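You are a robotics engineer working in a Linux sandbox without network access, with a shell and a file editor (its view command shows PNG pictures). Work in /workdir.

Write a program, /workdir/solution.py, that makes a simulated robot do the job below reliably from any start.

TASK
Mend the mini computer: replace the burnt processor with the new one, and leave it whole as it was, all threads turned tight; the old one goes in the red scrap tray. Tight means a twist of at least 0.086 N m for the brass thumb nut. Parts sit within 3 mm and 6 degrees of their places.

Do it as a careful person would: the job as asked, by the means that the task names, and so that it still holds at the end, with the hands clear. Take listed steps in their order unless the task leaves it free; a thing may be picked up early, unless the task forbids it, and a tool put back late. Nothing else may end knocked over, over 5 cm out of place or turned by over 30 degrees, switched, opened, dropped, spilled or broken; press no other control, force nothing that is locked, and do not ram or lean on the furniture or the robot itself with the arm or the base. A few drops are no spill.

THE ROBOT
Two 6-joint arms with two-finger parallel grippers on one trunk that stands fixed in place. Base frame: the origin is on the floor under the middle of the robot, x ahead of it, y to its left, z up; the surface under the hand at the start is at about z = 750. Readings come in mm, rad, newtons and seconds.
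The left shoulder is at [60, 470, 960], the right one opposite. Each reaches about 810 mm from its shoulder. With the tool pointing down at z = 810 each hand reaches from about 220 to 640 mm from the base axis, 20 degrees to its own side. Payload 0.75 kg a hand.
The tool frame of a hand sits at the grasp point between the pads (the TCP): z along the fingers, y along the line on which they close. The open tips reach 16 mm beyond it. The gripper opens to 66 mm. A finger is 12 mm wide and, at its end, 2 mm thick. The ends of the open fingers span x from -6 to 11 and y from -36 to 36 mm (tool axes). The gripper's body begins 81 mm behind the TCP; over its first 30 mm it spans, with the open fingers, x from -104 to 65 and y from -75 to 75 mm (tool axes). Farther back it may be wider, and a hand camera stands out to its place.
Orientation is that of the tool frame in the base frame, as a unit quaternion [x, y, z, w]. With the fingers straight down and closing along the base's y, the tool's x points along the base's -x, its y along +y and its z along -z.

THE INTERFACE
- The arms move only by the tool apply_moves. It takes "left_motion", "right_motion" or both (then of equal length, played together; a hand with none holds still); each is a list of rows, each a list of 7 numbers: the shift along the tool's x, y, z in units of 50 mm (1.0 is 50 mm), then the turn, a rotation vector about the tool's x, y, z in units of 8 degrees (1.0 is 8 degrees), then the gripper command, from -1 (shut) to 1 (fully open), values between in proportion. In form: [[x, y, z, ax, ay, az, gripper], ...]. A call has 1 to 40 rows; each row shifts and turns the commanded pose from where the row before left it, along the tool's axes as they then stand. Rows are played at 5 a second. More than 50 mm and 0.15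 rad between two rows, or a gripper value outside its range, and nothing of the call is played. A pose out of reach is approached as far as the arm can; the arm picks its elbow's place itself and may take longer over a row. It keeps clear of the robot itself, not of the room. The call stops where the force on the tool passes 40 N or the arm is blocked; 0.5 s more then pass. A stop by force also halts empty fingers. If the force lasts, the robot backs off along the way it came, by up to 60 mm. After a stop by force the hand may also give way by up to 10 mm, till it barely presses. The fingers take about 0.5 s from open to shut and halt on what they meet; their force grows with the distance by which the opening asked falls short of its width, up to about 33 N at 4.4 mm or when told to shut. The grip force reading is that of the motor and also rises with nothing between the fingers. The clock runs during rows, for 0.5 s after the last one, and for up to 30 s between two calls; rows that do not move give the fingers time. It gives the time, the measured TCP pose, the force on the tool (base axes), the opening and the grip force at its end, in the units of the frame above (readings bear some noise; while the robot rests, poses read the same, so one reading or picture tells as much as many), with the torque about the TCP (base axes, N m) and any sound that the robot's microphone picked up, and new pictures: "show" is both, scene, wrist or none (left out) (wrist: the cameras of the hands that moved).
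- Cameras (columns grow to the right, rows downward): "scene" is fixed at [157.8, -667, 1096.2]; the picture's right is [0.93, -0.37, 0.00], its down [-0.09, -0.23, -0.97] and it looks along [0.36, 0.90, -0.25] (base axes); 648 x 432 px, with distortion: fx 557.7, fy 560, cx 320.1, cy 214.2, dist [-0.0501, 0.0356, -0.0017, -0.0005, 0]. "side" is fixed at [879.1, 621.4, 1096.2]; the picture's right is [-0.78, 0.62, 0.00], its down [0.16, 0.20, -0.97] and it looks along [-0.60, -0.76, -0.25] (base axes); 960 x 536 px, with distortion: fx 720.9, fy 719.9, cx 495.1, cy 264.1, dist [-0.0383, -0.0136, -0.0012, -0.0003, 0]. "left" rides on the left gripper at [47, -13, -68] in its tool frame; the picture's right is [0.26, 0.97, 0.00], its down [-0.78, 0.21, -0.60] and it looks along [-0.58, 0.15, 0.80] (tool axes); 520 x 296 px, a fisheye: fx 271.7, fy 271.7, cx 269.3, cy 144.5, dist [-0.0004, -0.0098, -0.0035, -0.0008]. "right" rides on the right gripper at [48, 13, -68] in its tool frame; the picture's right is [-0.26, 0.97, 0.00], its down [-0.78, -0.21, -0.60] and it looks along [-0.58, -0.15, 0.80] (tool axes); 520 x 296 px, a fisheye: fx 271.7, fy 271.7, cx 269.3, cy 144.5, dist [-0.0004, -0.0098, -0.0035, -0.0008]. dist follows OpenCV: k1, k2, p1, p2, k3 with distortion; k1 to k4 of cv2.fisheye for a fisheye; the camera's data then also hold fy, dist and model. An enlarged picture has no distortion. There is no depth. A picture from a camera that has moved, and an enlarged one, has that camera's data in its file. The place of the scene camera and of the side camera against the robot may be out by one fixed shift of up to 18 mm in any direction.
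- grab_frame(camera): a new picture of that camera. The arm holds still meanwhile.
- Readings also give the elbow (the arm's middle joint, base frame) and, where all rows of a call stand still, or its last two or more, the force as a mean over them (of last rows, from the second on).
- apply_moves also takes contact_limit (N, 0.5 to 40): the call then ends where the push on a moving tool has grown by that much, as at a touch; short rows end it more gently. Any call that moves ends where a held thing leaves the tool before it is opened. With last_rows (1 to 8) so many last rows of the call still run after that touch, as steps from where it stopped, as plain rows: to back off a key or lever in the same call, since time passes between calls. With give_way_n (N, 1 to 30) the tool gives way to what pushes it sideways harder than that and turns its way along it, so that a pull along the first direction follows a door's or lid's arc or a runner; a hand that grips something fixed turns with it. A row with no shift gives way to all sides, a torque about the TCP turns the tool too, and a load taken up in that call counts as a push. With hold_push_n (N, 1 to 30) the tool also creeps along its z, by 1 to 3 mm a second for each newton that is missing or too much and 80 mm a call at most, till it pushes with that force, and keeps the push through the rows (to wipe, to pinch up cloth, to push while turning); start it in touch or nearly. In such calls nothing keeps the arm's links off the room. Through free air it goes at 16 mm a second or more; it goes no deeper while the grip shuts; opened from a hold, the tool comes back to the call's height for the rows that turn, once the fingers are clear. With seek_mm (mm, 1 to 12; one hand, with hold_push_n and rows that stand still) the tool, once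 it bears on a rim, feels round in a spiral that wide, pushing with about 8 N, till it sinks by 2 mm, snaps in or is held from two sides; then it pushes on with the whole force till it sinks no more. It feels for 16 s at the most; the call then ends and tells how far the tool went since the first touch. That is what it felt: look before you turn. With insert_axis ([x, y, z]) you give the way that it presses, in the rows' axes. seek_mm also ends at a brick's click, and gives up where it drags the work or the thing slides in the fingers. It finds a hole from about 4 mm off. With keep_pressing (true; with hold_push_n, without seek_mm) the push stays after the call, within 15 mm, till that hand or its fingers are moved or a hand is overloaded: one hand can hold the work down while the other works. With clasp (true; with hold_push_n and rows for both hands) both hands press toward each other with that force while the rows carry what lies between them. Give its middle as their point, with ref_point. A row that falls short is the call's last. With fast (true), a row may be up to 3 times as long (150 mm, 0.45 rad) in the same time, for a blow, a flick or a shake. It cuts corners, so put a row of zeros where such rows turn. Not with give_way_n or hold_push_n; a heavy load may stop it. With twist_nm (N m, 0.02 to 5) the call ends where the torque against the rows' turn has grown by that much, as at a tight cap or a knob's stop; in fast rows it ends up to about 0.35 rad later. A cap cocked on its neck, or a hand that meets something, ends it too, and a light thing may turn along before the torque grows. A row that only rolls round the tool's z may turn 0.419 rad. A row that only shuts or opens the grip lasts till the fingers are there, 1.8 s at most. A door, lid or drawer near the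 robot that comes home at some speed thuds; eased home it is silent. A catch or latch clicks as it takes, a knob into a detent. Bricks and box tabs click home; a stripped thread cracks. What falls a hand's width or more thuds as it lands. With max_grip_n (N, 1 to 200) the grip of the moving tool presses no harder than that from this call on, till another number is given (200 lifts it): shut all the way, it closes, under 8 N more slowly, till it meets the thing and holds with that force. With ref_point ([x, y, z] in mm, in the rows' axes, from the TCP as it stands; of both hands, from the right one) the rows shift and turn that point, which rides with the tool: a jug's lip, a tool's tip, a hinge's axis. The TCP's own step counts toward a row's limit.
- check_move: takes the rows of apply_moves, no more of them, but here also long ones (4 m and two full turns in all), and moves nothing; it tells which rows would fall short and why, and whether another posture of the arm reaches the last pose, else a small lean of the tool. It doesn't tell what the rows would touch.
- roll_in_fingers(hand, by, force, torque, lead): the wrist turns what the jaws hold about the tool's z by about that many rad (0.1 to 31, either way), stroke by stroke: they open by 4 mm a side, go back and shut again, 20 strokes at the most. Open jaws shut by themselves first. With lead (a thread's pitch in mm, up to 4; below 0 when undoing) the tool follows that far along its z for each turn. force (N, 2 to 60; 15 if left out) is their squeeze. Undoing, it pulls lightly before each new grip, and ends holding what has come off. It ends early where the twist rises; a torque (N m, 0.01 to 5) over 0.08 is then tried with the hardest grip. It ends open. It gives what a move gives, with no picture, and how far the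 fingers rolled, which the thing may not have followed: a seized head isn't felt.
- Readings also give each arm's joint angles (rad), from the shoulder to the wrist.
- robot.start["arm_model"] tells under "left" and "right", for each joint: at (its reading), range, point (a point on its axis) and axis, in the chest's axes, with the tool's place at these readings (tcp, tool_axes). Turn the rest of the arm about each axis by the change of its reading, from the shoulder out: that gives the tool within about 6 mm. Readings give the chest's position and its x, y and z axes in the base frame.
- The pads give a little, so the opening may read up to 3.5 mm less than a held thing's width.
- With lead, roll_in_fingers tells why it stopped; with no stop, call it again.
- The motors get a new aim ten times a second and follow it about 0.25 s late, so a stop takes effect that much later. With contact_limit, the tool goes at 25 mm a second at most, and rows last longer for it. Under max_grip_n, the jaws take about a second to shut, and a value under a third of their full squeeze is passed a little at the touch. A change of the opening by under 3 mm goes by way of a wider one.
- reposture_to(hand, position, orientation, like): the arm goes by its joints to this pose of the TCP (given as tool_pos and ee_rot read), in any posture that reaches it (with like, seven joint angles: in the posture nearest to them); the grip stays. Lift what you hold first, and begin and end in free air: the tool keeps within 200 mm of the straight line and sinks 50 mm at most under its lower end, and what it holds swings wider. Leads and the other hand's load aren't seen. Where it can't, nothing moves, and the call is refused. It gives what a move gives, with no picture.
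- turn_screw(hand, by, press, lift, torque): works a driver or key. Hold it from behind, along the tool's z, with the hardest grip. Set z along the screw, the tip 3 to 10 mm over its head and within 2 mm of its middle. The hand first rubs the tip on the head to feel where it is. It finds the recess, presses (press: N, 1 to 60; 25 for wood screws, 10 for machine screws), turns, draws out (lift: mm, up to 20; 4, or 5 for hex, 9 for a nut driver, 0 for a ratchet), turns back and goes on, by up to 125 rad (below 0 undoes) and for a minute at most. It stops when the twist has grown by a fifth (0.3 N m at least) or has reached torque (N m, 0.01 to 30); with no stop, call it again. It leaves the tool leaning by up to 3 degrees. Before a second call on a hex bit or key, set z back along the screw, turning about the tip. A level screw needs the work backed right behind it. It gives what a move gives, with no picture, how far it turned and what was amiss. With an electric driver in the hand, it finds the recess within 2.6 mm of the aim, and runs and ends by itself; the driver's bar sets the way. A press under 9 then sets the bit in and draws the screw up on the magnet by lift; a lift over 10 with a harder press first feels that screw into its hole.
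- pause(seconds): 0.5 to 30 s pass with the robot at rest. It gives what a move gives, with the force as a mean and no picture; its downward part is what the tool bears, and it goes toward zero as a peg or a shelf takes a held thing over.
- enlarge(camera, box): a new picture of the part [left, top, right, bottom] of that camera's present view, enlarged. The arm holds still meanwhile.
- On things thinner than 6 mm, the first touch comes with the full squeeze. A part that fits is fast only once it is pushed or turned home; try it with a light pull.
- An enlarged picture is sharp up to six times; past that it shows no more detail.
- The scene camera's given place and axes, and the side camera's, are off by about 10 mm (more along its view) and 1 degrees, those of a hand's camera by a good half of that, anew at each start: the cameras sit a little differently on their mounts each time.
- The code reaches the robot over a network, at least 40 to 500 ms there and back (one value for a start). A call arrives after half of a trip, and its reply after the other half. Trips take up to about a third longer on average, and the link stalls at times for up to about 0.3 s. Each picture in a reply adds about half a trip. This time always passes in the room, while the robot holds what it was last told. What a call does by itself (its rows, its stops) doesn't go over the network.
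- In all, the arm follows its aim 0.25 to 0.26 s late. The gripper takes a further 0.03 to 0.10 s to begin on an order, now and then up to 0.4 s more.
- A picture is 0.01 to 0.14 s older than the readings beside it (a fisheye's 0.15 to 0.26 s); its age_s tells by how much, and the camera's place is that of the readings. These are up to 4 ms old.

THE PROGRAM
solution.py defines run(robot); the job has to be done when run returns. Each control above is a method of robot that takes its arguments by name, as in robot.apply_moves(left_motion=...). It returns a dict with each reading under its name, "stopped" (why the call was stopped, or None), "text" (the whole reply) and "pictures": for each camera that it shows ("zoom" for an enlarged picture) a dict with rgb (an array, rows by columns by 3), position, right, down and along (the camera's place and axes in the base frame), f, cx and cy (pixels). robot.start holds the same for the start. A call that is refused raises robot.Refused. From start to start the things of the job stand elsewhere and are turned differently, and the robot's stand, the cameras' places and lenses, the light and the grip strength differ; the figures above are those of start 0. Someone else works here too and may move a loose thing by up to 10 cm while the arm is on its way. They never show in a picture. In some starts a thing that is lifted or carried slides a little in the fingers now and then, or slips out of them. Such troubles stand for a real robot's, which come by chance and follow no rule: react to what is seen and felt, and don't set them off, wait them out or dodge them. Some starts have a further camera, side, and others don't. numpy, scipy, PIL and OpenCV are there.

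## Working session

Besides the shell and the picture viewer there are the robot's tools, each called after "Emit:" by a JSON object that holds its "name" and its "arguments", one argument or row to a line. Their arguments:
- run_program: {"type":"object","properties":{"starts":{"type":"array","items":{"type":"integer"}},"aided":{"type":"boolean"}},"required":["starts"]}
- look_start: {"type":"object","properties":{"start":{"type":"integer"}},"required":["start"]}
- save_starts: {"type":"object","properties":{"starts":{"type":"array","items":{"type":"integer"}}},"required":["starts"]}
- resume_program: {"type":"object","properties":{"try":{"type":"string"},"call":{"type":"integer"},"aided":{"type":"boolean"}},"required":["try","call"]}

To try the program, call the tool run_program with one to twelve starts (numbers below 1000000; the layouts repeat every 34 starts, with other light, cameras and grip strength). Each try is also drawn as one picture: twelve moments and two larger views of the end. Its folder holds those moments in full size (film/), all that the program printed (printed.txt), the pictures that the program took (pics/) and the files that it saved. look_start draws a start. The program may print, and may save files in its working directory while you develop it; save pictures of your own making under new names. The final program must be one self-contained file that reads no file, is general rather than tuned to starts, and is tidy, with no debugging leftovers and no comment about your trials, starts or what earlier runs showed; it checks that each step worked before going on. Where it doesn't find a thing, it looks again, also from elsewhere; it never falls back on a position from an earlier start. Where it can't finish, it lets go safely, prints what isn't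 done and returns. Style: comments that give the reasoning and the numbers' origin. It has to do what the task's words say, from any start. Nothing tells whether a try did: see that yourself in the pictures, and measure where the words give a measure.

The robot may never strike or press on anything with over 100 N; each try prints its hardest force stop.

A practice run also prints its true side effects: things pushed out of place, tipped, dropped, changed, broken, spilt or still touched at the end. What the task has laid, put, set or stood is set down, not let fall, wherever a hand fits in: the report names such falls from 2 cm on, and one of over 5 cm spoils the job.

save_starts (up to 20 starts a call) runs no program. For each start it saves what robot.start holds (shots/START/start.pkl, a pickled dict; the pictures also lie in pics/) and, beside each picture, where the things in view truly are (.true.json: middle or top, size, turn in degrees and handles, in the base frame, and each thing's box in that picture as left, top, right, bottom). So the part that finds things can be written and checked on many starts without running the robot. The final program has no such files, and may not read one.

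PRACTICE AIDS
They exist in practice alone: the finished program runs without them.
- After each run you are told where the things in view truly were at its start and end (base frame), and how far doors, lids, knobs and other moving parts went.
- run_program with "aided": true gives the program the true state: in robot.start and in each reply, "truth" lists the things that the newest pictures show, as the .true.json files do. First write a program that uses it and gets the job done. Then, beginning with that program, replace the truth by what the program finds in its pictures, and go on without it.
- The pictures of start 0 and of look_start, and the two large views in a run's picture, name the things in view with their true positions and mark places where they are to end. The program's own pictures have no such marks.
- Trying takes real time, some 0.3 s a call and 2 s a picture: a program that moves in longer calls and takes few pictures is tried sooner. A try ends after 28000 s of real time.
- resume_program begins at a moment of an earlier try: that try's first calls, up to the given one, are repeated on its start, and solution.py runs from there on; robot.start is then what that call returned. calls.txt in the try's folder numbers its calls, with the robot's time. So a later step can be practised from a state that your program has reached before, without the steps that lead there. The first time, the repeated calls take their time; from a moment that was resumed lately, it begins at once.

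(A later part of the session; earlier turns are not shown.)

```bash
cd /workdir; cat src/c_models.py src/d_arm.py
```

```text
# ----------------------------------------------------------------------------
# The shapes of the fingers and of the parts, measured in enlarged pictures (mm)
# ----------------------------------------------------------------------------

TIP = 16.0              # the fingers' ends lie this far beyond the TCP
TIP_X = 2.8             # and their middle this far off the wrist's axis


def fingers(opening):
    """The two fingers, in the tool frame. Each is a hollow wedge that grows wider and thicker toward the hand."""
    shape = Shape(1.0)
    for side in (-1, 1):
        def corner(back, near, outer):
            x = 5 + 0.195 * back if near else -5 - 0.364 * back
            y = 1.8 + 0.444 * back if outer else -0.07 + 0.103 * back
            return np.array([TIP_X + x, side * (opening / 2 + y), TIP - back])

        shape.solid([corner(back, near, outer) for back in (0, 70) for near in (0, 1) for outer in (0, 1)])
        shape.solid([corner(back, 1, outer) + (x, 0, 0) for back, x in ((40, 0), (50, 9), (75, 12), (75, -9))
                     for outer in (0, 1)])
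        shape.line(corner(0, 0, 0), corner(0, 1, 0), "finger")
        shape.line(corner(0, 0, 0), corner(45, 0, 0), "finger")
        shape.line(corner(0, 1, 1), corner(36, 1, 1), "finger")
        apex = np.array([TIP_X - 1.27, corner(17.7, 0, 0)[1] - 0.01 * side, TIP - 17.7])
        for near in (0, 1):
            shape.line(apex, apex + corner(25, near, 0) - corner(0, near, 0), "hollow")
    return shape


# The computer's frame lies on the bench under its middle: x along the case, the blue memory strip toward -y.
CASE = np.array([170.0, 136.0])
RIM, BOARD = 24.0, 16.2
STUD_X, STUD_TOP = 46.0, 65.5
POST, PIN_TOP = (75.0, 22.0), 75.0


def computer():
    """The case and all that is fixed in it."""
    shape = Shape(2.0)
    shape.outline(rectangle(0, 0, *CASE), RIM, "case", 1)
    shape.outline(rectangle(0, 0, *CASE - 6.5), RIM, "case", -1)
    shape.outline(rectangle(0, 0, *CASE), 2.3, "case")
    shape.prism(rectangle(0, 0, *CASE - 1), 3, BOARD - 0.2)
    shape.prism(rectangle(0, -57.9, 68, 1.8), BOARD, 23, top="fittings", sense=1)
    for side in (-1, 1):
        shape.prism(rectangle(side * 83.45, 0, 3.1, CASE[1]), 3, RIM - 0.05)
        shape.prism(rectangle(0, side * 66.45, CASE[0], 3.1), 3, RIM - 0.05)
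        shape.prism(rectangle(side * 30, 55, 40.25, 14.25), BOARD, 22, top="fittings", sense=1)
        for x, y in ((69, 38), (72, -36), (71, -44)):
            shape.rod(side * x, y, 2.92, BOARD, 21.6, top="fittings", sense=1)
        shape.rod(side * STUD_X, 0, 3.4, BOARD, 46)
        shape.rod(side * STUD_X, 0, 1.95, 46, STUD_TOP - 0.7, sides="stud")
    for a, b in CORNERS:
        shape.rod(a * POST[0], b * POST[1], 3.6, BOARD + 2, 68.5, sides="post")
        shape.rod(a * POST[0], b * POST[1], 1.77, 68.5, PIN_TOP - 2)
    shape.paint([patch(0, side * 42, 120, 10, 10) for side in (-1, 1)], BOARD, "green")
    shape.paint(border(*CASE - 3, 12), RIM, "grey")
    shape.spacing = 1.2
    shape.prism(rectangle(0, 0, 43, 43), BOARD, 20.95, foot="socket")
    for quarter in range(4):
        R = turn((0, 0, quarter * np.pi / 2))
        shape.line(R @ (-10, 21.5, 20.95), R @ (10, 21.5, 20.95), "socket")
        for side in (-1, 1):
            shape.line(R @ (side * 11.3, 21.5, 23.2), R @ (side * 18.7, 21.5, 23.2), "socket")
            shape.solid([R @ (side * x, y, z) for x in (11.1, 19) for y, z in ((19.1, 21), (21.5, 21), (19.1, 22), (21.5, 23.2))])
            shape.solid([R @ (side * x, y, z) for x in (22.5, 28) for y, z in ((28.4, 16), (31.4, 16), (28.4, 28), (31.4, 29.7))])
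    return shape


# Each loose part has its frame under its middle, with the axes of the computer when it is in its seat.

def bracket():
    shape = Shape(2.0)
    shape.outline(rectangle(0, 0, 161.8, 56.95), 14, "plate")
    shape.circle(0, 0, 14.3, 26.25, "fan", -1)
    shape.circle(0, 0, 11.6, 8.5, "fan", 1)
    shape.prism(rectangle(0, 0, 54, 54), 0, 10.5)
    for side in (-1, 1):
        shape.prism(rectangle(side * 53.95, 0, 53.9, 56.9), 12, 13.95)
        shape.prism(rectangle(0, side * 27.5, 54, 1.9), 12, 13.95)
    shape.paint([patch(side * 53, 0, 42, 46, 9) for side in (-1, 1)], 14, "grey")
    shape.paint(polygon(0, 0, 18, 12), 12, "dark")
    shape.paint(patch(0, 0, 6, 6, 3), 11.6, "pale")
    shape.spacing = 0.8
    for a, b in CORNERS:
        shape.circle(a * POST[0], b * POST[1], 14, 2.45, "hole")
    return shape


def nut():
    shape = Shape(0.8)
    shape.rod(0, 0, 8.75, 2.8, 11.6, top="top", foot="knurl", sides="knurl")
    shape.circle(0, 0, 11.6, 2.1, "hole")
    shape.rod(0, 0, 4.5, 0, 2.8)
    shape.paint(polygon(0, 0, 6, 12), 11.6, "yellow")
    return shape


def bar():
    shape = Shape(1.5)
    shape.prism(rectangle(0, 0, 107.9, 12), 0.3, 5.5, top="bar", foot="bar")
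    shape.paint(patch(0, 0, 100, 5, 5), 5.6, "blue")
    shape.spacing = 0.8
    for side in (-1, 1):
        shape.circle(side * STUD_X, 0, 6, 3.0, "hole")
    return shape


def sink():
    shape = Shape(2.5)
    shape.prism(rectangle(0, 0, 56.1, 56.1), 0, 21.8, foot="block")
    for fin in np.arange(-7, 8) * 3.91:
        for side in (-1, 1):
            shape.line((fin - 0.5, side * 28.05, 21.85), (fin + 0.5, side * 28.05, 21.85), "block")
            for sense in (-1, 1):
                face = fin + 0.73 * sense
                tag, sense = ("block", 0) if abs(face) > 28 else ("fins", sense * side)
                shape.line((face, side * 8, 21.85), (face, side * 27, 21.85), tag, sense)
    for side in (-1, 1):
        shape.line((-27, side * 7, 21.85), (27, side * 7, 21.85), "block")
    shape.paint(patch(0, 0, 50, 8, 4), 21.9, "grey")
    return shape


MARK = patch(-15.2, -15.2, 2.4, 2.4, 1.2)       # points of a processor's yellow triangle, were it in its first corner


def chip():
    shape = Shape(1.0)
    shape.prism(rectangle(0, 0, 37.25, 37.25), 0, 1.2, top="substrate")
    shape.prism(rectangle(0, 0, 29.6, 29.6), 1, 3.95)
    for quarter in range(4):
        R = turn((0, 0, quarter * np.pi / 2))
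        shape.line(R @ (-12.5, 15.05, 4), R @ (12.5, 15.05, 4), "lid")
    shape.paint(border(34, 34, 4), 1.3, "green")
    shape.paint(patch(0, 0, 12, 12, 4), 4, "grey")
    return shape


def rounded(shape, length, width, z, radius, tag, sense=0):
    """The straight parts of a rectangle with round corners."""
    corners = rectangle(0, 0, length, width)
    for a, b in zip(corners, np.roll(corners, -1, 0)):
        inset = radius * unit(b - a)
        shape.line((*(a + inset), z), (*(b - inset), z), tag, sense)


REST_HEIGHT = 12.0


def rest():
    """The plate that the new processor waits on, raised on a block that it hides."""
    shape = Shape(1.5)
    shape.prism(rectangle(0, 0, 58, 58), 0, 3.4)
    rounded(shape, 59.5, 59.5, 3.5, 7, "rest", 1)
    shape.paint(border(51, 51, 6), 3.5, "pale")
    return shape


TRAY, TRAY_FLOOR = np.array([100.0, 85.0, 22.0]), 4.0


def tray():
    shape = Shape(2.0)
    rounded(shape, *TRAY - (0.6, 0.6, 1), 10, "rim")
    rounded(shape, *TRAY - (5.6, 5.6, 0.6), 8, "rim", -1)
    rounded(shape, *TRAY[:2], 1.5, 10, "foot")
    shape.prism(rectangle(0, 0, *TRAY[:2] - 5), 0, TRAY_FLOOR)
    for side in (-1, 1):
        shape.prism(rectangle(side * (TRAY[0] / 2 - 1.5), 0, 2, TRAY[1] - 10), 0, TRAY[2] - 1)
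        shape.prism(rectangle(0, side * (TRAY[1] / 2 - 1.5), TRAY[0] - 10, 2), 0, TRAY[2] - 1)
    shape.paint(patch(0, 0, *TRAY[:2] - 10, 8), TRAY[2], "red")
    return shape


# ----------------------------------------------------------------------------
# The arms
# ----------------------------------------------------------------------------

FULL_OPENING = 66.0
MOVING_JOINTS = [0, 1, 3, 4, 5, 6]      # the third of the seven readings belongs to no joint
STRAIGHT_ELBOW = 0.2                    # the elbow's reading with the arm stretched out


class Trouble(Exception):
    """A step didn't work out."""


def pointing_down(position, yaw=0.0, pitch=0.0):
    """A tool pose with the fingers down. The camera looks toward the bearing yaw, with pitch more steeply."""
    return pose(position, turn((0, 0, yaw)) @ np.diag([-1.0, 1.0, -1.0]) @ turn((0, pitch, 0)))


def heading(T):
    """The bearing that the camera of a tool at T looks toward."""
    return float(np.arctan2(-T[0, 1], T[1, 1]))


def between(A, B, share):
    """The pose on the straight way from A to B."""
    return pose(A[:3, 3] + share * (B[:3, 3] - A[:3, 3]), A[:3, :3] @ turn(share * turn_of(inv(A) @ B)))


def raised(T, height):
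    return pose((0, 0, height)) @ T


class Chain:
    """The joints of one arm, from robot.start["arm_model"]."""

    def __init__(self, model, chest):
        self.zero = np.array(model["at"])[MOVING_JOINTS]
        self.limits = np.array(model["range"])[MOVING_JOINTS]
        self.points = np.array(model["point"])[MOVING_JOINTS] + chest
        self.axes = unit(np.array(model["axis"])[MOVING_JOINTS])
        self.tool = pose(np.array(model["tcp"]) + chest, turn(turn_of(np.array(model["tool_axes"]).T)))
        self.shoulder = self.points[1]
        self.waist_sense = np.sign(self.axes[0, 2])
        self.roll_sense = np.sign(self.axes[5] @ self.tool[:3, 2])      # 1 if the last joint turns as a screw goes in

    def forward(self, q):
        """The tool's pose, and its rates (shift, turn; base axes) with each joint."""
        M, axes, points = np.eye(4), [], []
        for axis, point, R in zip(self.axes, self.points, turn(self.axes * (q - self.zero)[:, None])):
            axes.append(M[:3, :3] @ axis)
            points.append(apply(M, point))
            M = M @ pose(point - R @ point, R)
        T = M @ self.tool
        return T, np.vstack([np.cross(axes, T[:3, 3] - np.array(points)).T, np.transpose(axes)])

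    def solve(self, T, q):
        """The joint angles near q that give the tool pose T, or None."""
        weight = np.array([1, 1, 1, 200, 200, 200.0])
        q = np.array(q, float)
        for _ in range(60):
            now, J = self.forward(q)
            error = np.r_[T[:3, 3] - now[:3, 3], turn_of(T[:3, :3] @ now[:3, :3].T)] * weight
            if np.linalg.norm(error) < 0.01:
                return q
            J = J * weight[:, None]
            step = np.linalg.solve(J.T @ J + 4 * np.eye(6), J.T @ error)
            q += step * min(1, 0.3 / np.abs(step).max())
            q[2] = max(q[2], STRAIGHT_ELBOW + 0.02)
        return None


class Arm:
    """One arm, moved in true poses: the joints' zero errors and their friction are allowed for here.

    A joint comes to rest short of its aim by sag + band when it went up, by sag - band when it went down.
    Both are learnt from the readings as the arm moves, and added to the rows.
    """

    def __init__(self, robot, side):
        self.robot, self.side = robot, side
        start = robot.start
        self.chain = Chain(start["arm_model"][side], np.array(start["chest position"]))
        self.offsets = np.zeros(6)
        self.opening = FULL_OPENING
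        self.clicks = 0         # how often a catch has been heard to take
        self.take(start)
        self.aim, self.heading = self.q.copy(), np.zeros(6)
        self.lag = np.c_[np.zeros(6), np.array([3, 12, 4, 4, 4, 3]) * 1e-3]
        self.lag_covariance = np.array([np.diag([s, b]) ** 2 for s, b in zip((2, 8, 5, 4, 4, 4), (1, 5, 2, 1, 1, 1))]) * 1e-6
        self.lens = Picture(start["pictures"][side])
        self.eye = inv(self.read_pose) @ self.lens.told_pose        # the camera in the tool frame
        self.cast = np.zeros(2)

    def take(self, reply):
        """Keeps the readings of a reply."""
        side = self.side
        self.reply = reply
        self.read_pose = pose(reply[side + "_tool_pos"], Rotation.from_quat(reply[side + "_ee_rot"]).as_matrix())
        self.q = np.array(reply[side + "_joint angles"])[MOVING_JOINTS]
        self.gap = reply[side + "_finger_gap"]
        return reply

    @property
    def T(self):
        return self.chain.forward(self.q + self.offsets)[0]

    @property
    def camera(self):
        return self.T @ self.eye

    def bearing(self, point):
        return float(np.arctan2(*(point[:2] - self.chain.shoulder[:2])[::-1]))

    def distance(self, points):
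        return np.linalg.norm(np.asarray(points)[..., :2] - self.chain.shoulder[:2], axis=-1)

    def leaning(self, T, lean):
        """T tipped about its origin, its top toward the shoulder."""
        bearing = self.bearing(T[:3, 3])
        return pose(T[:3, 3], turn(lean * np.array([np.sin(bearing), -np.cos(bearing), 0])) @ T[:3, :3])

    def twist(self, T):
        """How far the wrist is rolled from its middle with the tool at T."""
        return wrap(heading(T) - self.bearing(T[:3, 3]))

    def joints_for(self, T, near=None):
        """The readings at which the tool is truly at T, or None where the arm can't get there with room to spare."""
        if near is None:
            waist, roll = self.chain.waist_sense * self.bearing(T[:3, 3]), -self.chain.roll_sense * self.twist(T)
            near = np.array([waist, 0.3, 1.3, 0, 1.3, roll])        # elbow up, hand down
        q = self.chain.solve(T, near + self.offsets)
        if q is None:
            return None
        q = q - self.offsets
        inside = np.all((q > self.chain.limits[:, 0] + 0.04) & (q < self.chain.limits[:, 1] - 0.04))
        return q if inside and q[2] > STRAIGHT_ELBOW + 0.12 else None

    def reaches(self, T, lift, spare=0):
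        """Whether the tool gets to T and to lift above it, also spare farther out."""
        T = pose((*spare * unit(T[:2, 3] - self.chain.shoulder[:2]), 0)) @ T
        return all(self.joints_for(raised(T, height)) is not None for height in (0, lift))

    def line(self, goals, speed):
        """Joint readings, one set a row, along straight lines through the goals; speed in mm a second."""
        poses = [self.T, *goals]
        steps = np.array([gap_between(A, B) for A, B in zip(poses, poses[1:])])
        rows = np.maximum(np.linalg.norm(steps[:, :3], axis=1) / (speed / 5), np.linalg.norm(steps[:, 3:], axis=1) / 0.12)
        ends = np.r_[0, np.cumsum(rows + 1e-6)]
        path = [self.q]
        for place in np.interp(np.linspace(0, ends[-1], int(ends[-1]) + 2)[1:], ends, np.arange(len(poses))):
            k = min(int(place), len(goals) - 1)
            T = between(poses[k], poses[k + 1], place - k)
            path.append(self.joints_for(T, path[-1]))
            if path[-1] is None:
                raise Trouble(f"the {self.side} arm can't reach {T[:3, 3].round()}")
        return path[1:]

    def follow(self, path, rest=1, touching=False, **options):
        """Plays a path of joint readings. Returns why the arm was stopped, or None."""
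        aims, place, heading = [self.aim], self.q.copy(), self.heading.copy()
        moved = np.zeros(6, bool)
        for q in path:
            going = np.abs(q - place) > 0.0007          # half a step of the joints' encoders
            fresh = np.where(going, np.sign(q - place), heading)
            lag = self.lag[:, 0] + self.lag[:, 1] * fresh
            if np.any((fresh != heading)[:3]) and len(path) > 1 and len(aims) == 1:
                aims.append(np.where(fresh != heading, place + lag, aims[-1]))      # take up the slack first
            heading, moved, place = fresh, moved | going, np.where(going, q, place)
            aims.append(np.where(going, q + lag, aims[-1]))
        before, self.aim, self.heading = self.q, aims[-1], heading
        stopped = self.play([self.chain.forward(aim)[0] for aim in aims], rest, **options)
        if not stopped and not touching:
            self.learn(moved, np.abs(self.q - before))
        return stopped

    def play(self, poses, rest, **options):
        rows = []
        for A, B in zip(poses, poses[1:]):
            step = gap_between(A, B)
            count = int(np.ceil(max(np.linalg.norm(step[:3]) / 48, np.linalg.norm(step[3:]) / 0.145, 1e-6)))
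            for k in range(count):
                rows.append(self.row(gap_between(between(A, B, k / count), between(A, B, (k + 1) / count))))
        rows += [self.row()] * rest
        for first in range(0, len(rows), 40):
            stopped = self.run(rows[first:first + 40], **options)
            if stopped:
                return stopped
        return None

    def row(self, step=np.zeros(6)):
        return [float(x) for x in (*step[:3] / 50, *step[3:] / (8 * DEG), 2 * self.opening / FULL_OPENING - 1)]

    def learn(self, moved, travel):
        """A Kalman step for the sag and the band of each joint that moved."""
        for j in range(6):
            P = self.lag_covariance[j]
            P += np.diag([0.0007 ** 2 + (0.02 * travel[1:3].sum() * (j in (1, 2))) ** 2, (0.003 * travel[j]) ** 2])
            if moved[j]:
                h = np.array([1, self.heading[j]])
                gain = P @ h / (h @ P @ h + 0.002 ** 2)
                self.lag[j] += gain * (self.aim[j] - self.q[j] - h @ self.lag[j])
                P -= np.outer(gain, h @ P)
        self.lag[:, 1] = np.clip(self.lag[:, 1], 0.001, 0.03)

    def lose_aim(self):
        """A stop sets the aim to about where the arm stands; what is left over shows as a new sag."""
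        self.aim, self.heading = self.q.copy(), np.zeros(6)
        self.lag_covariance[:, 0, 0] += 0.006 ** 2

    def move(self, *goals, speed=150, **options):
        self.insist(self.follow(self.line(goals, speed), **options))

    def settle(self, goal, beside, above, tries=7, touching=False):
        """Friction leaves the tool a millimetre or two off, differently each time: moves until the readings are near."""
        more = np.zeros(3)
        for _ in range(tries):
            self.move(pose(more) @ goal, speed=50, touching=touching)
            off = self.T[:3, 3] - goal[:3, 3]
            if np.hypot(*off[:2]) < beside and abs(off[2]) < above:
                return True
            if touching:        # the lags aren't learnt then, so a lasting error is made up for here
                more = np.clip(more - 0.3 * off, -3, 3)
        return False

    def bear_down(self, goal):
        """Lowers the tool past the goal until something holds it up. Returns how far above the goal that is."""
        for depth in (2.5, 5, 8, 11):       # the arm gives 1 to 3 N for each millimetre
            self.move(raised(goal, -depth), speed=25, touching=True)
            height = self.T[2, 3] - goal[2, 3]
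            if height > 1.5 - depth and (height < 0.8 or depth > 3):
                break
        return height

    def insist(self, stopped):
        if stopped:
            raise Trouble(f"the {self.side} arm was stopped: {stopped}")

    def run(self, rows, **options):
        reply = self.take(self.robot.apply_moves(**{self.side + "_motion": rows}, **options))
        self.clicks += any("heard" in line and ("snap" in line or "click" in line) for line in reply["text"].splitlines())
        stopped = reply["stopped"] or ("out of reach" if "out of reach" in reply["text"] else None)
        if stopped:
            self.lose_aim()
        return stopped

    def grip(self, opening):
        self.opening = float(np.clip(opening, 0, FULL_OPENING))
        self.run([self.row()])

    def roll(self, angle, rate=0.41, **options):
        """Turns the last joint alone to this angle (growing as a screw goes in), at most by rate a row."""
        angle -= self.chain.roll_sense * self.aim[5]
        count = int(np.ceil(abs(angle) / rate))
        self.aim[5] += self.chain.roll_sense * angle
        return self.run([self.row(np.r_[0, 0, 0, 0, 0, angle / count]) for _ in range(count)] + [self.row()], **options)

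    @property
    def rolled(self):
        return self.chain.roll_sense * self.q[5]

    @property
    def resistance(self):
        """The torque (N m) that acts against the wrist as it turns a screw in."""
        return -float(self.read_pose[:3, 2] @ self.reply[self.side + "_torque"])
```

```bash
cd /workdir; cat src/e_things.py src/f_looking.py
```

```text
# ----------------------------------------------------------------------------
# The things of the job, and where they are believed to be
# ----------------------------------------------------------------------------

class Thing:
    """A thing lies on its own, or rides on a carrier: the computer or a hand."""

    def __init__(self, name, shape, size, period, alike=None):
        self.name, self.shape, self.size = name, shape, np.array(size, float)
        self.period = period            # its outline is the same when turned by this
        self.alike = alike              # a turn that only a close look tells apart
        self.carrier = self.local = None
        self.doubt = 0.0                # how far from there it may have been moved
        self.home = None                # where it stood at first

    @property
    def known(self):
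        return self.local is not None and (not isinstance(self.carrier, Thing) or self.carrier.known)

    @property
    def T(self):
        return self.local if self.carrier is None else self.carrier.T @ self.local

    @property
    def middle(self):
        return apply(self.T, (0, 0, self.size[2] / 2))

    def put(self, T, carrier=None):
        self.carrier, self.local = carrier, T if carrier is None else inv(carrier.T) @ T
        self.doubt = 0.0

    def underside(self):
        points = patch(0, 0, *self.size[:2], 15)
        return np.c_[points, np.zeros(len(points))]


class Part(Thing):
    """A part of the computer. It is gripped across its y.

    seat: its place in the computer.        grip: where the middle of the fingertips goes (x, z).
    catch: the height over the seat at which it first meets its pins or guides.
    play: how far to the side it may then be.       stops: the height down to which it slides.
    """

    def __init__(self, name, shape, size, period, seat, grip, opening, catch, play, stops=0.0):
        super().__init__(name, shape, size, period)
        self.seat, self.grip, self.opening = flat(*seat), grip, opening
        self.catch, self.play, self.stops = catch, play, stops
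        self.fast = False       # whether it has been put in and pressed or turned home

    @property
    def round(self):
        return self.period < 0.5

    def fits(self, gap):
        """Whether the fingers' opening tells that they hold it; their pads give by up to 3.5 mm."""
        return self.size[1] - 3.6 < gap < self.size[1] + 1.2


class Bench:
    """A map of where the bare wood of the bench has been seen."""

    PITCH = 4.0

    def __init__(self):
        self.height = 750.0
        self.x, self.y = np.meshgrid(np.arange(160, 720, self.PITCH), np.arange(-400, 800, self.PITCH), indexing="ij")
        self.wood = np.zeros(self.x.shape, np.float32)
        self.beyond = np.zeros(self.x.shape, bool)

    def note(self, view, anew=False):
        """One view of bare wood is proof, unless things may have been moved since (anew)."""
        seen = view.plan(view.picture.tint("wood"), self.x, self.y, self.height)
        seen[np.hypot(self.x - view.camera[0, 3], self.y - view.camera[1, 3]) > 400] = np.nan
        self.wood = np.where(np.isnan(seen), self.wood, seen) if anew else np.fmax(self.wood, seen)

    def under(self, thing, margin):
        local = apply(inv(level(thing.T)), np.stack([self.x, self.y, 0 * self.x], -1))
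        return np.all(np.abs(local[..., :2]) < thing.size[:2] / 2 + margin, -1)

    def find_edge(self):
        """A wooden stool may stand before the bench: all that is nearer than its straight edge is ruled out."""
        wood = ndimage.uniform_filter(self.wood, 5) > 0.5
        columns = wood.any(0)
        x, y = self.x[wood.argmax(0), 0][columns], self.y[0, columns]
        slopes = np.linspace(-0.3, 0.3, 61)
        offsets = x - slopes[:, None] * y
        votes = (np.abs(offsets[:, :, None] - offsets[:, None]) < 5).sum(2)
        slope, column = np.unravel_index(votes.argmax(), votes.shape)
        self.beyond = self.x < offsets[slope, column] + slopes[slope] * self.y

    def room(self, obstacles):
        """A function that tells how far points are inside the bare bench (below 0: outside). Obstacles: (thing, margin)."""
        free = (ndimage.uniform_filter(self.wood, 3) > 0.5) & ~self.beyond
        for thing, margin in obstacles:
            free &= ~self.under(thing, margin)
        free = np.pad(free, 1)
        room = (ndimage.distance_transform_edt(free) - ndimage.distance_transform_edt(~free)) * self.PITCH

        def room_at(points):
            cells = np.round((points[..., :2] - (self.x[0, 0], self.y[0, 0])) / self.PITCH).astype(int) + 1
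            return room[tuple(np.moveaxis(np.clip(cells, 0, np.array(room.shape) - 1), -1, 0))]

        return room_at


def hand_points(opening):
    """Points on the outside of the hand, in the tool frame: the camera, the body and the fingers."""
    layers = [(patch(50, 0, 40, 70, 18), -55), (patch(-20, 0, 170, 150, 22), -81)]
    for back in (0, 12, 25, 50, 75):
        layers.append((patch(TIP_X - 0.085 * back, 0, 10 + 0.56 * back, opening + 4 + 0.9 * back, 25), TIP - back))
    return np.vstack([np.c_[points, np.full(len(points), z)] for points, z in layers])


class Scene:
    """The arms and the things, and the ways that lead over them."""

    def __init__(self, robot):
        self.robot, self.bench = robot, Bench()
        self.left, self.right = Arm(robot, "left"), Arm(robot, "right")
        self.computer = Thing("the computer", computer(), (*CASE, PIN_TOP), np.pi, np.pi)
        self.tray = Thing("the scrap tray", tray(), TRAY, np.pi, np.pi / 2)
        self.bracket = Part("the fan bracket", bracket(), (162, 57, 14), np.pi, (0, 0, 57), (5, 6), 66, 6, 1.3)
        # A nut is gripped on the wrist's axis, and it rests on its thread until it is turned.
        self.nuts = [Part("a thumb nut", nut(), (17.5, 17.5, 11.6), 10 * DEG, (x, 0, 53), (-TIP_X + 0.5, 4.5), 28, 12.5, 1.0, 4.2)
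                     for x in (-STUD_X, STUD_X)]
        # The bar is gripped off its middle, so that the camera sees both of its holes.
        self.bar = Part("the clamp bar", bar(), (108, 11.9, 6), np.pi, (0, 0, 47), (-10, 2), 26, 18.5, 1.1)
        self.sink = Part("the heat sink", sink(), (56, 56.1, 22), np.pi, (0, 0, 25), (0, 9), 66, 7, 1.8)
        self.old, self.new = (Part(f"the {which} processor", chip(), (37.4, 37.4, 4.4), np.pi / 2, (0, 0, 21), (0, 0), 48, 2.5, 1.0)
                              for which in ("burnt", "new"))
        self.rest = Part("the chip rest", rest(), (60, 60, REST_HEIGHT + 4.4), np.pi / 2, (0, 0, 0), (0, 0), 66, 0, 0)
        for part in (self.bracket, *self.nuts, self.bar, self.sink, self.old):
            part.carrier, part.local = self.computer, part.seat
        self.new.carrier, self.new.local = self.rest, flat(0, 0, REST_HEIGHT)
        self.things = [self.computer, self.bracket, *self.nuts, self.bar, self.sink, self.old, self.new, self.rest, self.tray]

    def load(self, arm):
        return next((thing for thing in self.things if thing.carrier is arm), None)

    def standing(self, *but):
        return [thing for thing in self.things if thing.known and thing.carrier is None and thing not in but]

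    def headroom(self, arm, T, floor, margin=15, gap=12, but=()):
        """How far the tool must rise from T for the hand and its load to pass gap above all within margin of them."""
        load = self.load(arm)
        points = hand_points(load.opening if load else arm.opening)
        if load:
            points = np.vstack([points, apply(load.local, load.underside())])
        points = apply(T, points)
        rise = self.bench.height + floor - points[:, 2].min()
        for thing in self.standing(*but):
            local = apply(inv(level(thing.T)), points)
            # The computer is high only along its middle.
            for size in ((*CASE, 32), (162, 57, PIN_TOP)) if thing is self.computer else (thing.size,):
                over = np.all(np.abs(local[:, :2]) < np.array(size[:2]) / 2 + margin + thing.doubt, 1)
                if over.any():
                    rise = max(rise, size[2] + gap - local[over, 2].min())
        return rise

    def travel(self, arm, goal, speed=190):
        """Up, over and down to the goal, swinging round the shoulder. A load is carried low, so that it can't fall far."""
        end = arm.joints_for(goal)
        if end is None:
            raise Trouble(f"the {arm.side} arm can't reach {goal[:3, 3].round()}")
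        start, distance = arm.T, np.linalg.norm(goal[:2, 3] - arm.T[:2, 3])
        count = int(max(distance / 15, np.abs(end - arm.q).max() / 0.1)) + 2
        poses = [arm.chain.forward(q + arm.offsets)[0] for q in np.linspace(arm.q, end, count)]
        for T, share in zip(poses, np.linspace(0, 1, count)):
            T[2, 3] = min(start[2, 3] + share * (goal[2, 3] - start[2, 3]), T[2, 3])
            floor = 22 if self.load(arm) else min(40 + 0.7 * distance * min(share, 1 - share), PIN_TOP + 15)
            T[2, 3] += max(0, self.headroom(arm, T, floor))
        heights = np.array([T[2, 3] for T in poses])
        apart = np.abs(np.arange(count) - np.arange(count)[:, None]) * max(distance / count, 5)
        for T, height in zip(poses, (heights - 0.7 * apart).max(1)):
            T[2, 3] = height
            inward = 8 * unit(arm.chain.shoulder[:2] - T[:2, 3])
            while arm.distance(T[:3, 3]) > 450 and arm.joints_for(raised(T, 3)) is None:
                T[:2, 3] += inward      # higher up the arm doesn't reach as far
        arm.move(*poses, goal, speed=speed)

    def withdraw(self, arm):
        """Up and to its own side, out of the other arm's way."""
        arm.opening = FULL_OPENING if self.load(arm) is None else arm.opening
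        self.travel(arm, pointing_down((340, 0.9 * arm.chain.shoulder[1], self.bench.height + 270)), 260)


# ----------------------------------------------------------------------------
# Looking with a hand's camera
# ----------------------------------------------------------------------------

SURE = 0.56     # share of a shape's edges found: a right fit finds 0.7 or more, a wrong one under 0.45


class Looking(Scene):
    def view(self, arm, point=None, half=148):
        """An enlarged picture round a point, or of all that shows between the fingers."""
        middle = np.array([arm.lens.width, arm.lens.height]) / 2
        pixel = middle if point is None else arm.lens.project(apply(inv(arm.camera), point))
        pixel = np.clip(pixel, half, 2 * middle - half)
        box = [int(x) for x in (*(pixel - half), *(pixel + half))]
        picture = Picture(self.robot.enlarge(camera=arm.side, box=box)["pictures"]["zoom"], arm.cast)
        return View(picture, arm.camera, [(fingers(arm.gap), arm.T, 1.0)])

    def overview(self, arm):
        picture = Picture(self.robot.grab_frame(camera=arm.side)["pictures"][arm.side], arm.cast)
        return View(picture, arm.camera, [(fingers(arm.gap), arm.T, 1.0)])

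    def behind(self, view, *but):
        """The view, with all known things but these as hiding what lies behind them."""
        others = [thing for thing in self.things if thing.known and thing not in but and thing.carrier not in but]
        return View(view.picture, view.camera, view.hiders + [(thing.shape, thing.T, 0.5) for thing in others])

    def whole(self, thing, but=()):
        """A thing's shape together with what rides on it."""
        shape = copy.deepcopy(thing.shape)
        for part in self.things:
            if part.carrier is thing:
                shape.add(part.shape, part.local, () if part in but else ("plate", "fan", "block", "substrate", "lid"))
        return shape

    def fit(self, view, thing, T, shift, angle, but=()):
        """Fits a thing to a view near T; shift (mm) and angle (degrees) tell how near."""
        fit = locate([self.behind(view, thing)], self.whole(thing, but), T, spread(shift, angle))
        fit.good = fit.score > SURE and fit.count >= 40
        return fit

    def spot(self, view, thing, but=()):
        """Fits a thing near its last pose, and keeps the result if it is good. What it rests on tells how it can lie."""
        if thing.carrier in (None, self.rest):
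            guesses = [(level(thing.T), (3, 3, 1.5), (0.6, 0.6, 2)), (thing.T, (7, 7, 4), (3, 3, 6))]
        elif thing.carrier is self.computer:
            guesses = [(self.computer.T @ level(thing.local), (1, 1, 1.2), (1, 1, 1.5)), (thing.T, 3.5, 6)]
        else:
            # Flat pads leave a thing free only to slide and to turn between them.
            up = unit(thing.local[:3, 2] * (1, 0, 1))
            across = np.array([0, np.copysign(1, thing.local[1, 1]), 0])
            T = thing.carrier.T @ pose(thing.local[:3, 3] * (1, 0, 1), np.c_[np.cross(across, up), across, up])
            guesses = [(T, (2.5, 0.4, 2.5), (0.7, 5, 0.5)), (T, (6, 1, 6), (3, 14, 2))]
        for guess in guesses:
            fit = self.fit(view, thing, *guess, but)
            if fit.good:
                thing.put(fit.T, thing.carrier)
                return True
        return False

    def see(self, arm, *things):
        """Looks at things close to the hand, and tells whether all of them were where they were expected."""
        view = self.view(arm)
        if things[0].carrier is self.computer:
            things = (self.computer, *things)
        return all([self.spot(view, thing, things) for thing in things])

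    def marked_corner(self, view, part):
        """Which corner of a processor (0 to 3) bears the yellow triangle, or None if that doesn't show clearly."""
        yellow = []
        for quarter in range(4):
            points = apply(part.T @ flat(0, 0, 4.4, quarter * np.pi / 2), np.c_[MARK, np.zeros(len(MARK))])
            pixels = view.picture.project(apply(inv(view.camera), points))
            yellow.append(-np.median(view.picture.sample(pixels[None], view.picture.shades()[1] - view.picture.shades()[2] / 2)))
        second, first = np.sort(yellow)[-2:]
        return int(np.argmax(yellow)) if first - second > 0.15 else None

    def viewpoint(self, arm, point, distance, swing=0.0, pitch=0.0):
        """A tool pose whose camera has the point that far away, just above the fingertips in its picture."""
        way = distance * unit(np.array([10, 0, TIP]) - arm.eye[:3, 3])
        for lean in np.arange(0, 70, 5) * DEG:      # the farther the point, the more the hand leans out
            T = arm.leaning(pointing_down(point, arm.bearing(point) + swing, pitch), lean) @ pose(-arm.eye[:3, 3] - way)
            T = raised(T, max(0, self.headroom(arm, T, 45, gap=20)))
            if arm.distance(T[:3, 3]) > 240 and arm.joints_for(raised(T, 15)) is not None:
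                return T
        raise Trouble(f"the {arm.side} hand can't get a view of {np.round(point)}")

    def gaze(self, arm, *aim):
        self.travel(arm, self.viewpoint(arm, *aim), 260)

    def learn_eye(self, arm):
        """The camera sits differently on its mount each time: the fingers, whose shape is known, tell how."""
        for opening in (50, 40, 58):
            arm.grip(opening)
            x = int(arm.lens.project(apply(inv(arm.eye), (TIP_X, 0, TIP)))[0])
            zoom = self.robot.enlarge(camera=arm.side, box=[x - 150, 10, x + 150, arm.lens.height])
            view = View(Picture(zoom["pictures"]["zoom"]), arm.eye)
            fit = locate([view], fingers(opening), np.eye(4), spread((6, 6, 11), 0.6, arm.eye))
            if fit.score > SURE:
                arm.eye = inv(fit.T) @ arm.eye
                break
            arm.move(pose((0, 0.1 * arm.chain.shoulder[1], 0)) @ arm.T)     # against another background
        else:
            raise Trouble(f"the {arm.side} camera doesn't show the fingers")
        # The fingers are a colourless grey, so their shade in the first picture is the camera's colour cast.
        pixels = patch(arm.lens.width / 2, arm.lens.height / 2, arm.lens.width - 9, arm.lens.height - 9, 6)
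        grey = fingers(FULL_OPENING).hides(arm.eye[:3, 3], apply(arm.eye, 200 * arm.lens.rays(pixels)), -2)
        arm.cast = np.array([np.median(arm.lens.sample(pixels[None, grey], shade)) for shade in arm.lens.shades()[:2]])
        arm.opening = FULL_OPENING

    def calibrate(self, arm, doubt, anchored=False):
        """Finds the joints' zero errors (doubt: their size in degrees) from five views of the level computer.

        With anchored, the computer keeps the place that the other arm has found, so both arms agree on it.
        """
        start, first, sights = arm.offsets, level(self.computer.T), []
        hold = np.array([3, 3, 1, DEG] if anchored else [100, 100, 2, 1])

        def errors(x):
            misses = [gap_between(arm.chain.forward(q + x[:6])[0], nudge(first, np.r_[x[6:9], 0, 0, x[9]]) @ inv(seen))
                      / np.repeat([1, 0.25 * DEG], 3) for q, seen in sights]       # what one view is good for
            return np.concatenate([(x[:6] - start) / (doubt * DEG), x[6:] / hold, *misses])

        for distance, swing, pitch in ((290, 0, 0), (230, 50, 10), (230, -55, -12), (180, 0, -15), (170, -10, 12), (210, 25, 0), (210, -25, 0)):
            self.gaze(arm, self.computer.middle, distance, swing * DEG, pitch * DEG)
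            off = doubt / 1.3 if not sights else 1 if len(sights) == 1 else 0.6
            fit = self.fit(self.view(arm, self.computer.middle), self.computer, self.computer.T, off * np.array([7, 7, 4]), off * np.array([1.3, 1.3, 2]))
            if not fit.good:
                self.find(arm, self.computer)
                first, sights = level(self.computer.T), []
                continue
            sights.append((arm.q, inv(arm.T) @ fit.T))
            x = least_squares(errors, np.r_[arm.offsets, np.zeros(4)], x_scale="jac").x
            arm.offsets = x[:6]
            self.computer.put(nudge(first, np.r_[x[6:9], 0, 0, x[9]]))
            if len(sights) == 5:
                break
        if len(sights) < 4 or errors(x)[10:].std() > 1.2:
            raise Trouble(f"the {arm.side} hand's views of the computer don't agree")
        self.bench.height = self.computer.T[2, 3]

    def hunt(self, arm, view, thing, centre, reach, doubt=1.0, least=0.45):
        """Seeks a thing in a view by its colours, and makes sure of it by its edges."""
        base = self.bench.height + (REST_HEIGHT / 2 if thing is self.new else 0)
        spots = self.whole(thing).top_spots()
        if thing is not self.new:
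            around = border(*thing.size[:2] + 22, 10)
            spots.append(("wood", np.c_[around, np.zeros(len(around))]))
        for T, _ in search(self.behind(view, thing), spots, base, centre, reach, thing.size[0], thing.period, least):
            if thing.known:
                T = T @ flat(0, 0, 0, thing.period * round(wrap(yaw_of(thing.T) - yaw_of(T)) / thing.period))
            middle = apply(T, (0, 0, thing.size[2] / 2))
            half = np.clip(0.9 * arm.lens.f[0] * thing.size[0] / np.linalg.norm(middle - view.camera[:3, 3]), 40, 148)
            close = self.view(arm, middle, half)
            turns = (0, thing.alike) if thing.alike else (0,)
            fits = [self.fit(close, thing, T @ flat(0, 0, 0, yaw), doubt * np.array([4, 4, 5]), (doubt, doubt, 5)) for yaw in turns]
            fit = max(fits, key=lambda fit: fit.score)
            if fit.good and fit.score > 0.65:
                thing.put(fit.T)
                return True
        return False

    def find(self, arm, thing, doubt=1.0):
        """Looks for a thing on the bench: round its last place, then all over the arm's side."""
        small = thing.size[1] < 58
        places = [(x, np.sign(arm.chain.shoulder[1]) * y) for y in (70, 250, -60, 430) for x in (420, 330, 510)]
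        if thing.known:
            places = [thing.T[:2, 3] + step for step in [(0, 0), *polygon(0, 0, 95, 6)]] + places
        for place in places:
            try:
                self.gaze(arm, np.r_[place, self.bench.height], 260 if small else 370, 0, 10 * DEG)
            except Trouble:
                continue
            if self.hunt(arm, self.view(arm) if small else self.overview(arm), thing, place, 170 if small else 280, doubt):
                return
        raise Trouble(f"{thing.name} is nowhere to be seen")

    def survey(self, arm):
        """Finds the chip rest and the tray, and maps the bare bench."""
        x, y = self.computer.T[:2, 3]
        views = []
        for place in ((x - 90, y - 90), (x - 90, y + 170), (x + 40, y + 120), (460, 450), (330, 480)):
            self.gaze(arm, np.r_[place, self.bench.height], 380, 0, 20 * DEG)
            views.append(self.overview(arm))
            for thing in (self.rest, self.tray):
                if not thing.known:
                    self.hunt(arm, views[-1], thing, place, 260, least=0.78)
        if not self.rest.known:
            self.find(arm, self.rest)
        for view in views:
            self.bench.note(view)
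        for thing in self.standing():
            self.bench.wood[self.bench.under(thing, 14)] = 1        # with the strip that it hides or shades
        self.bench.find_edge()
```

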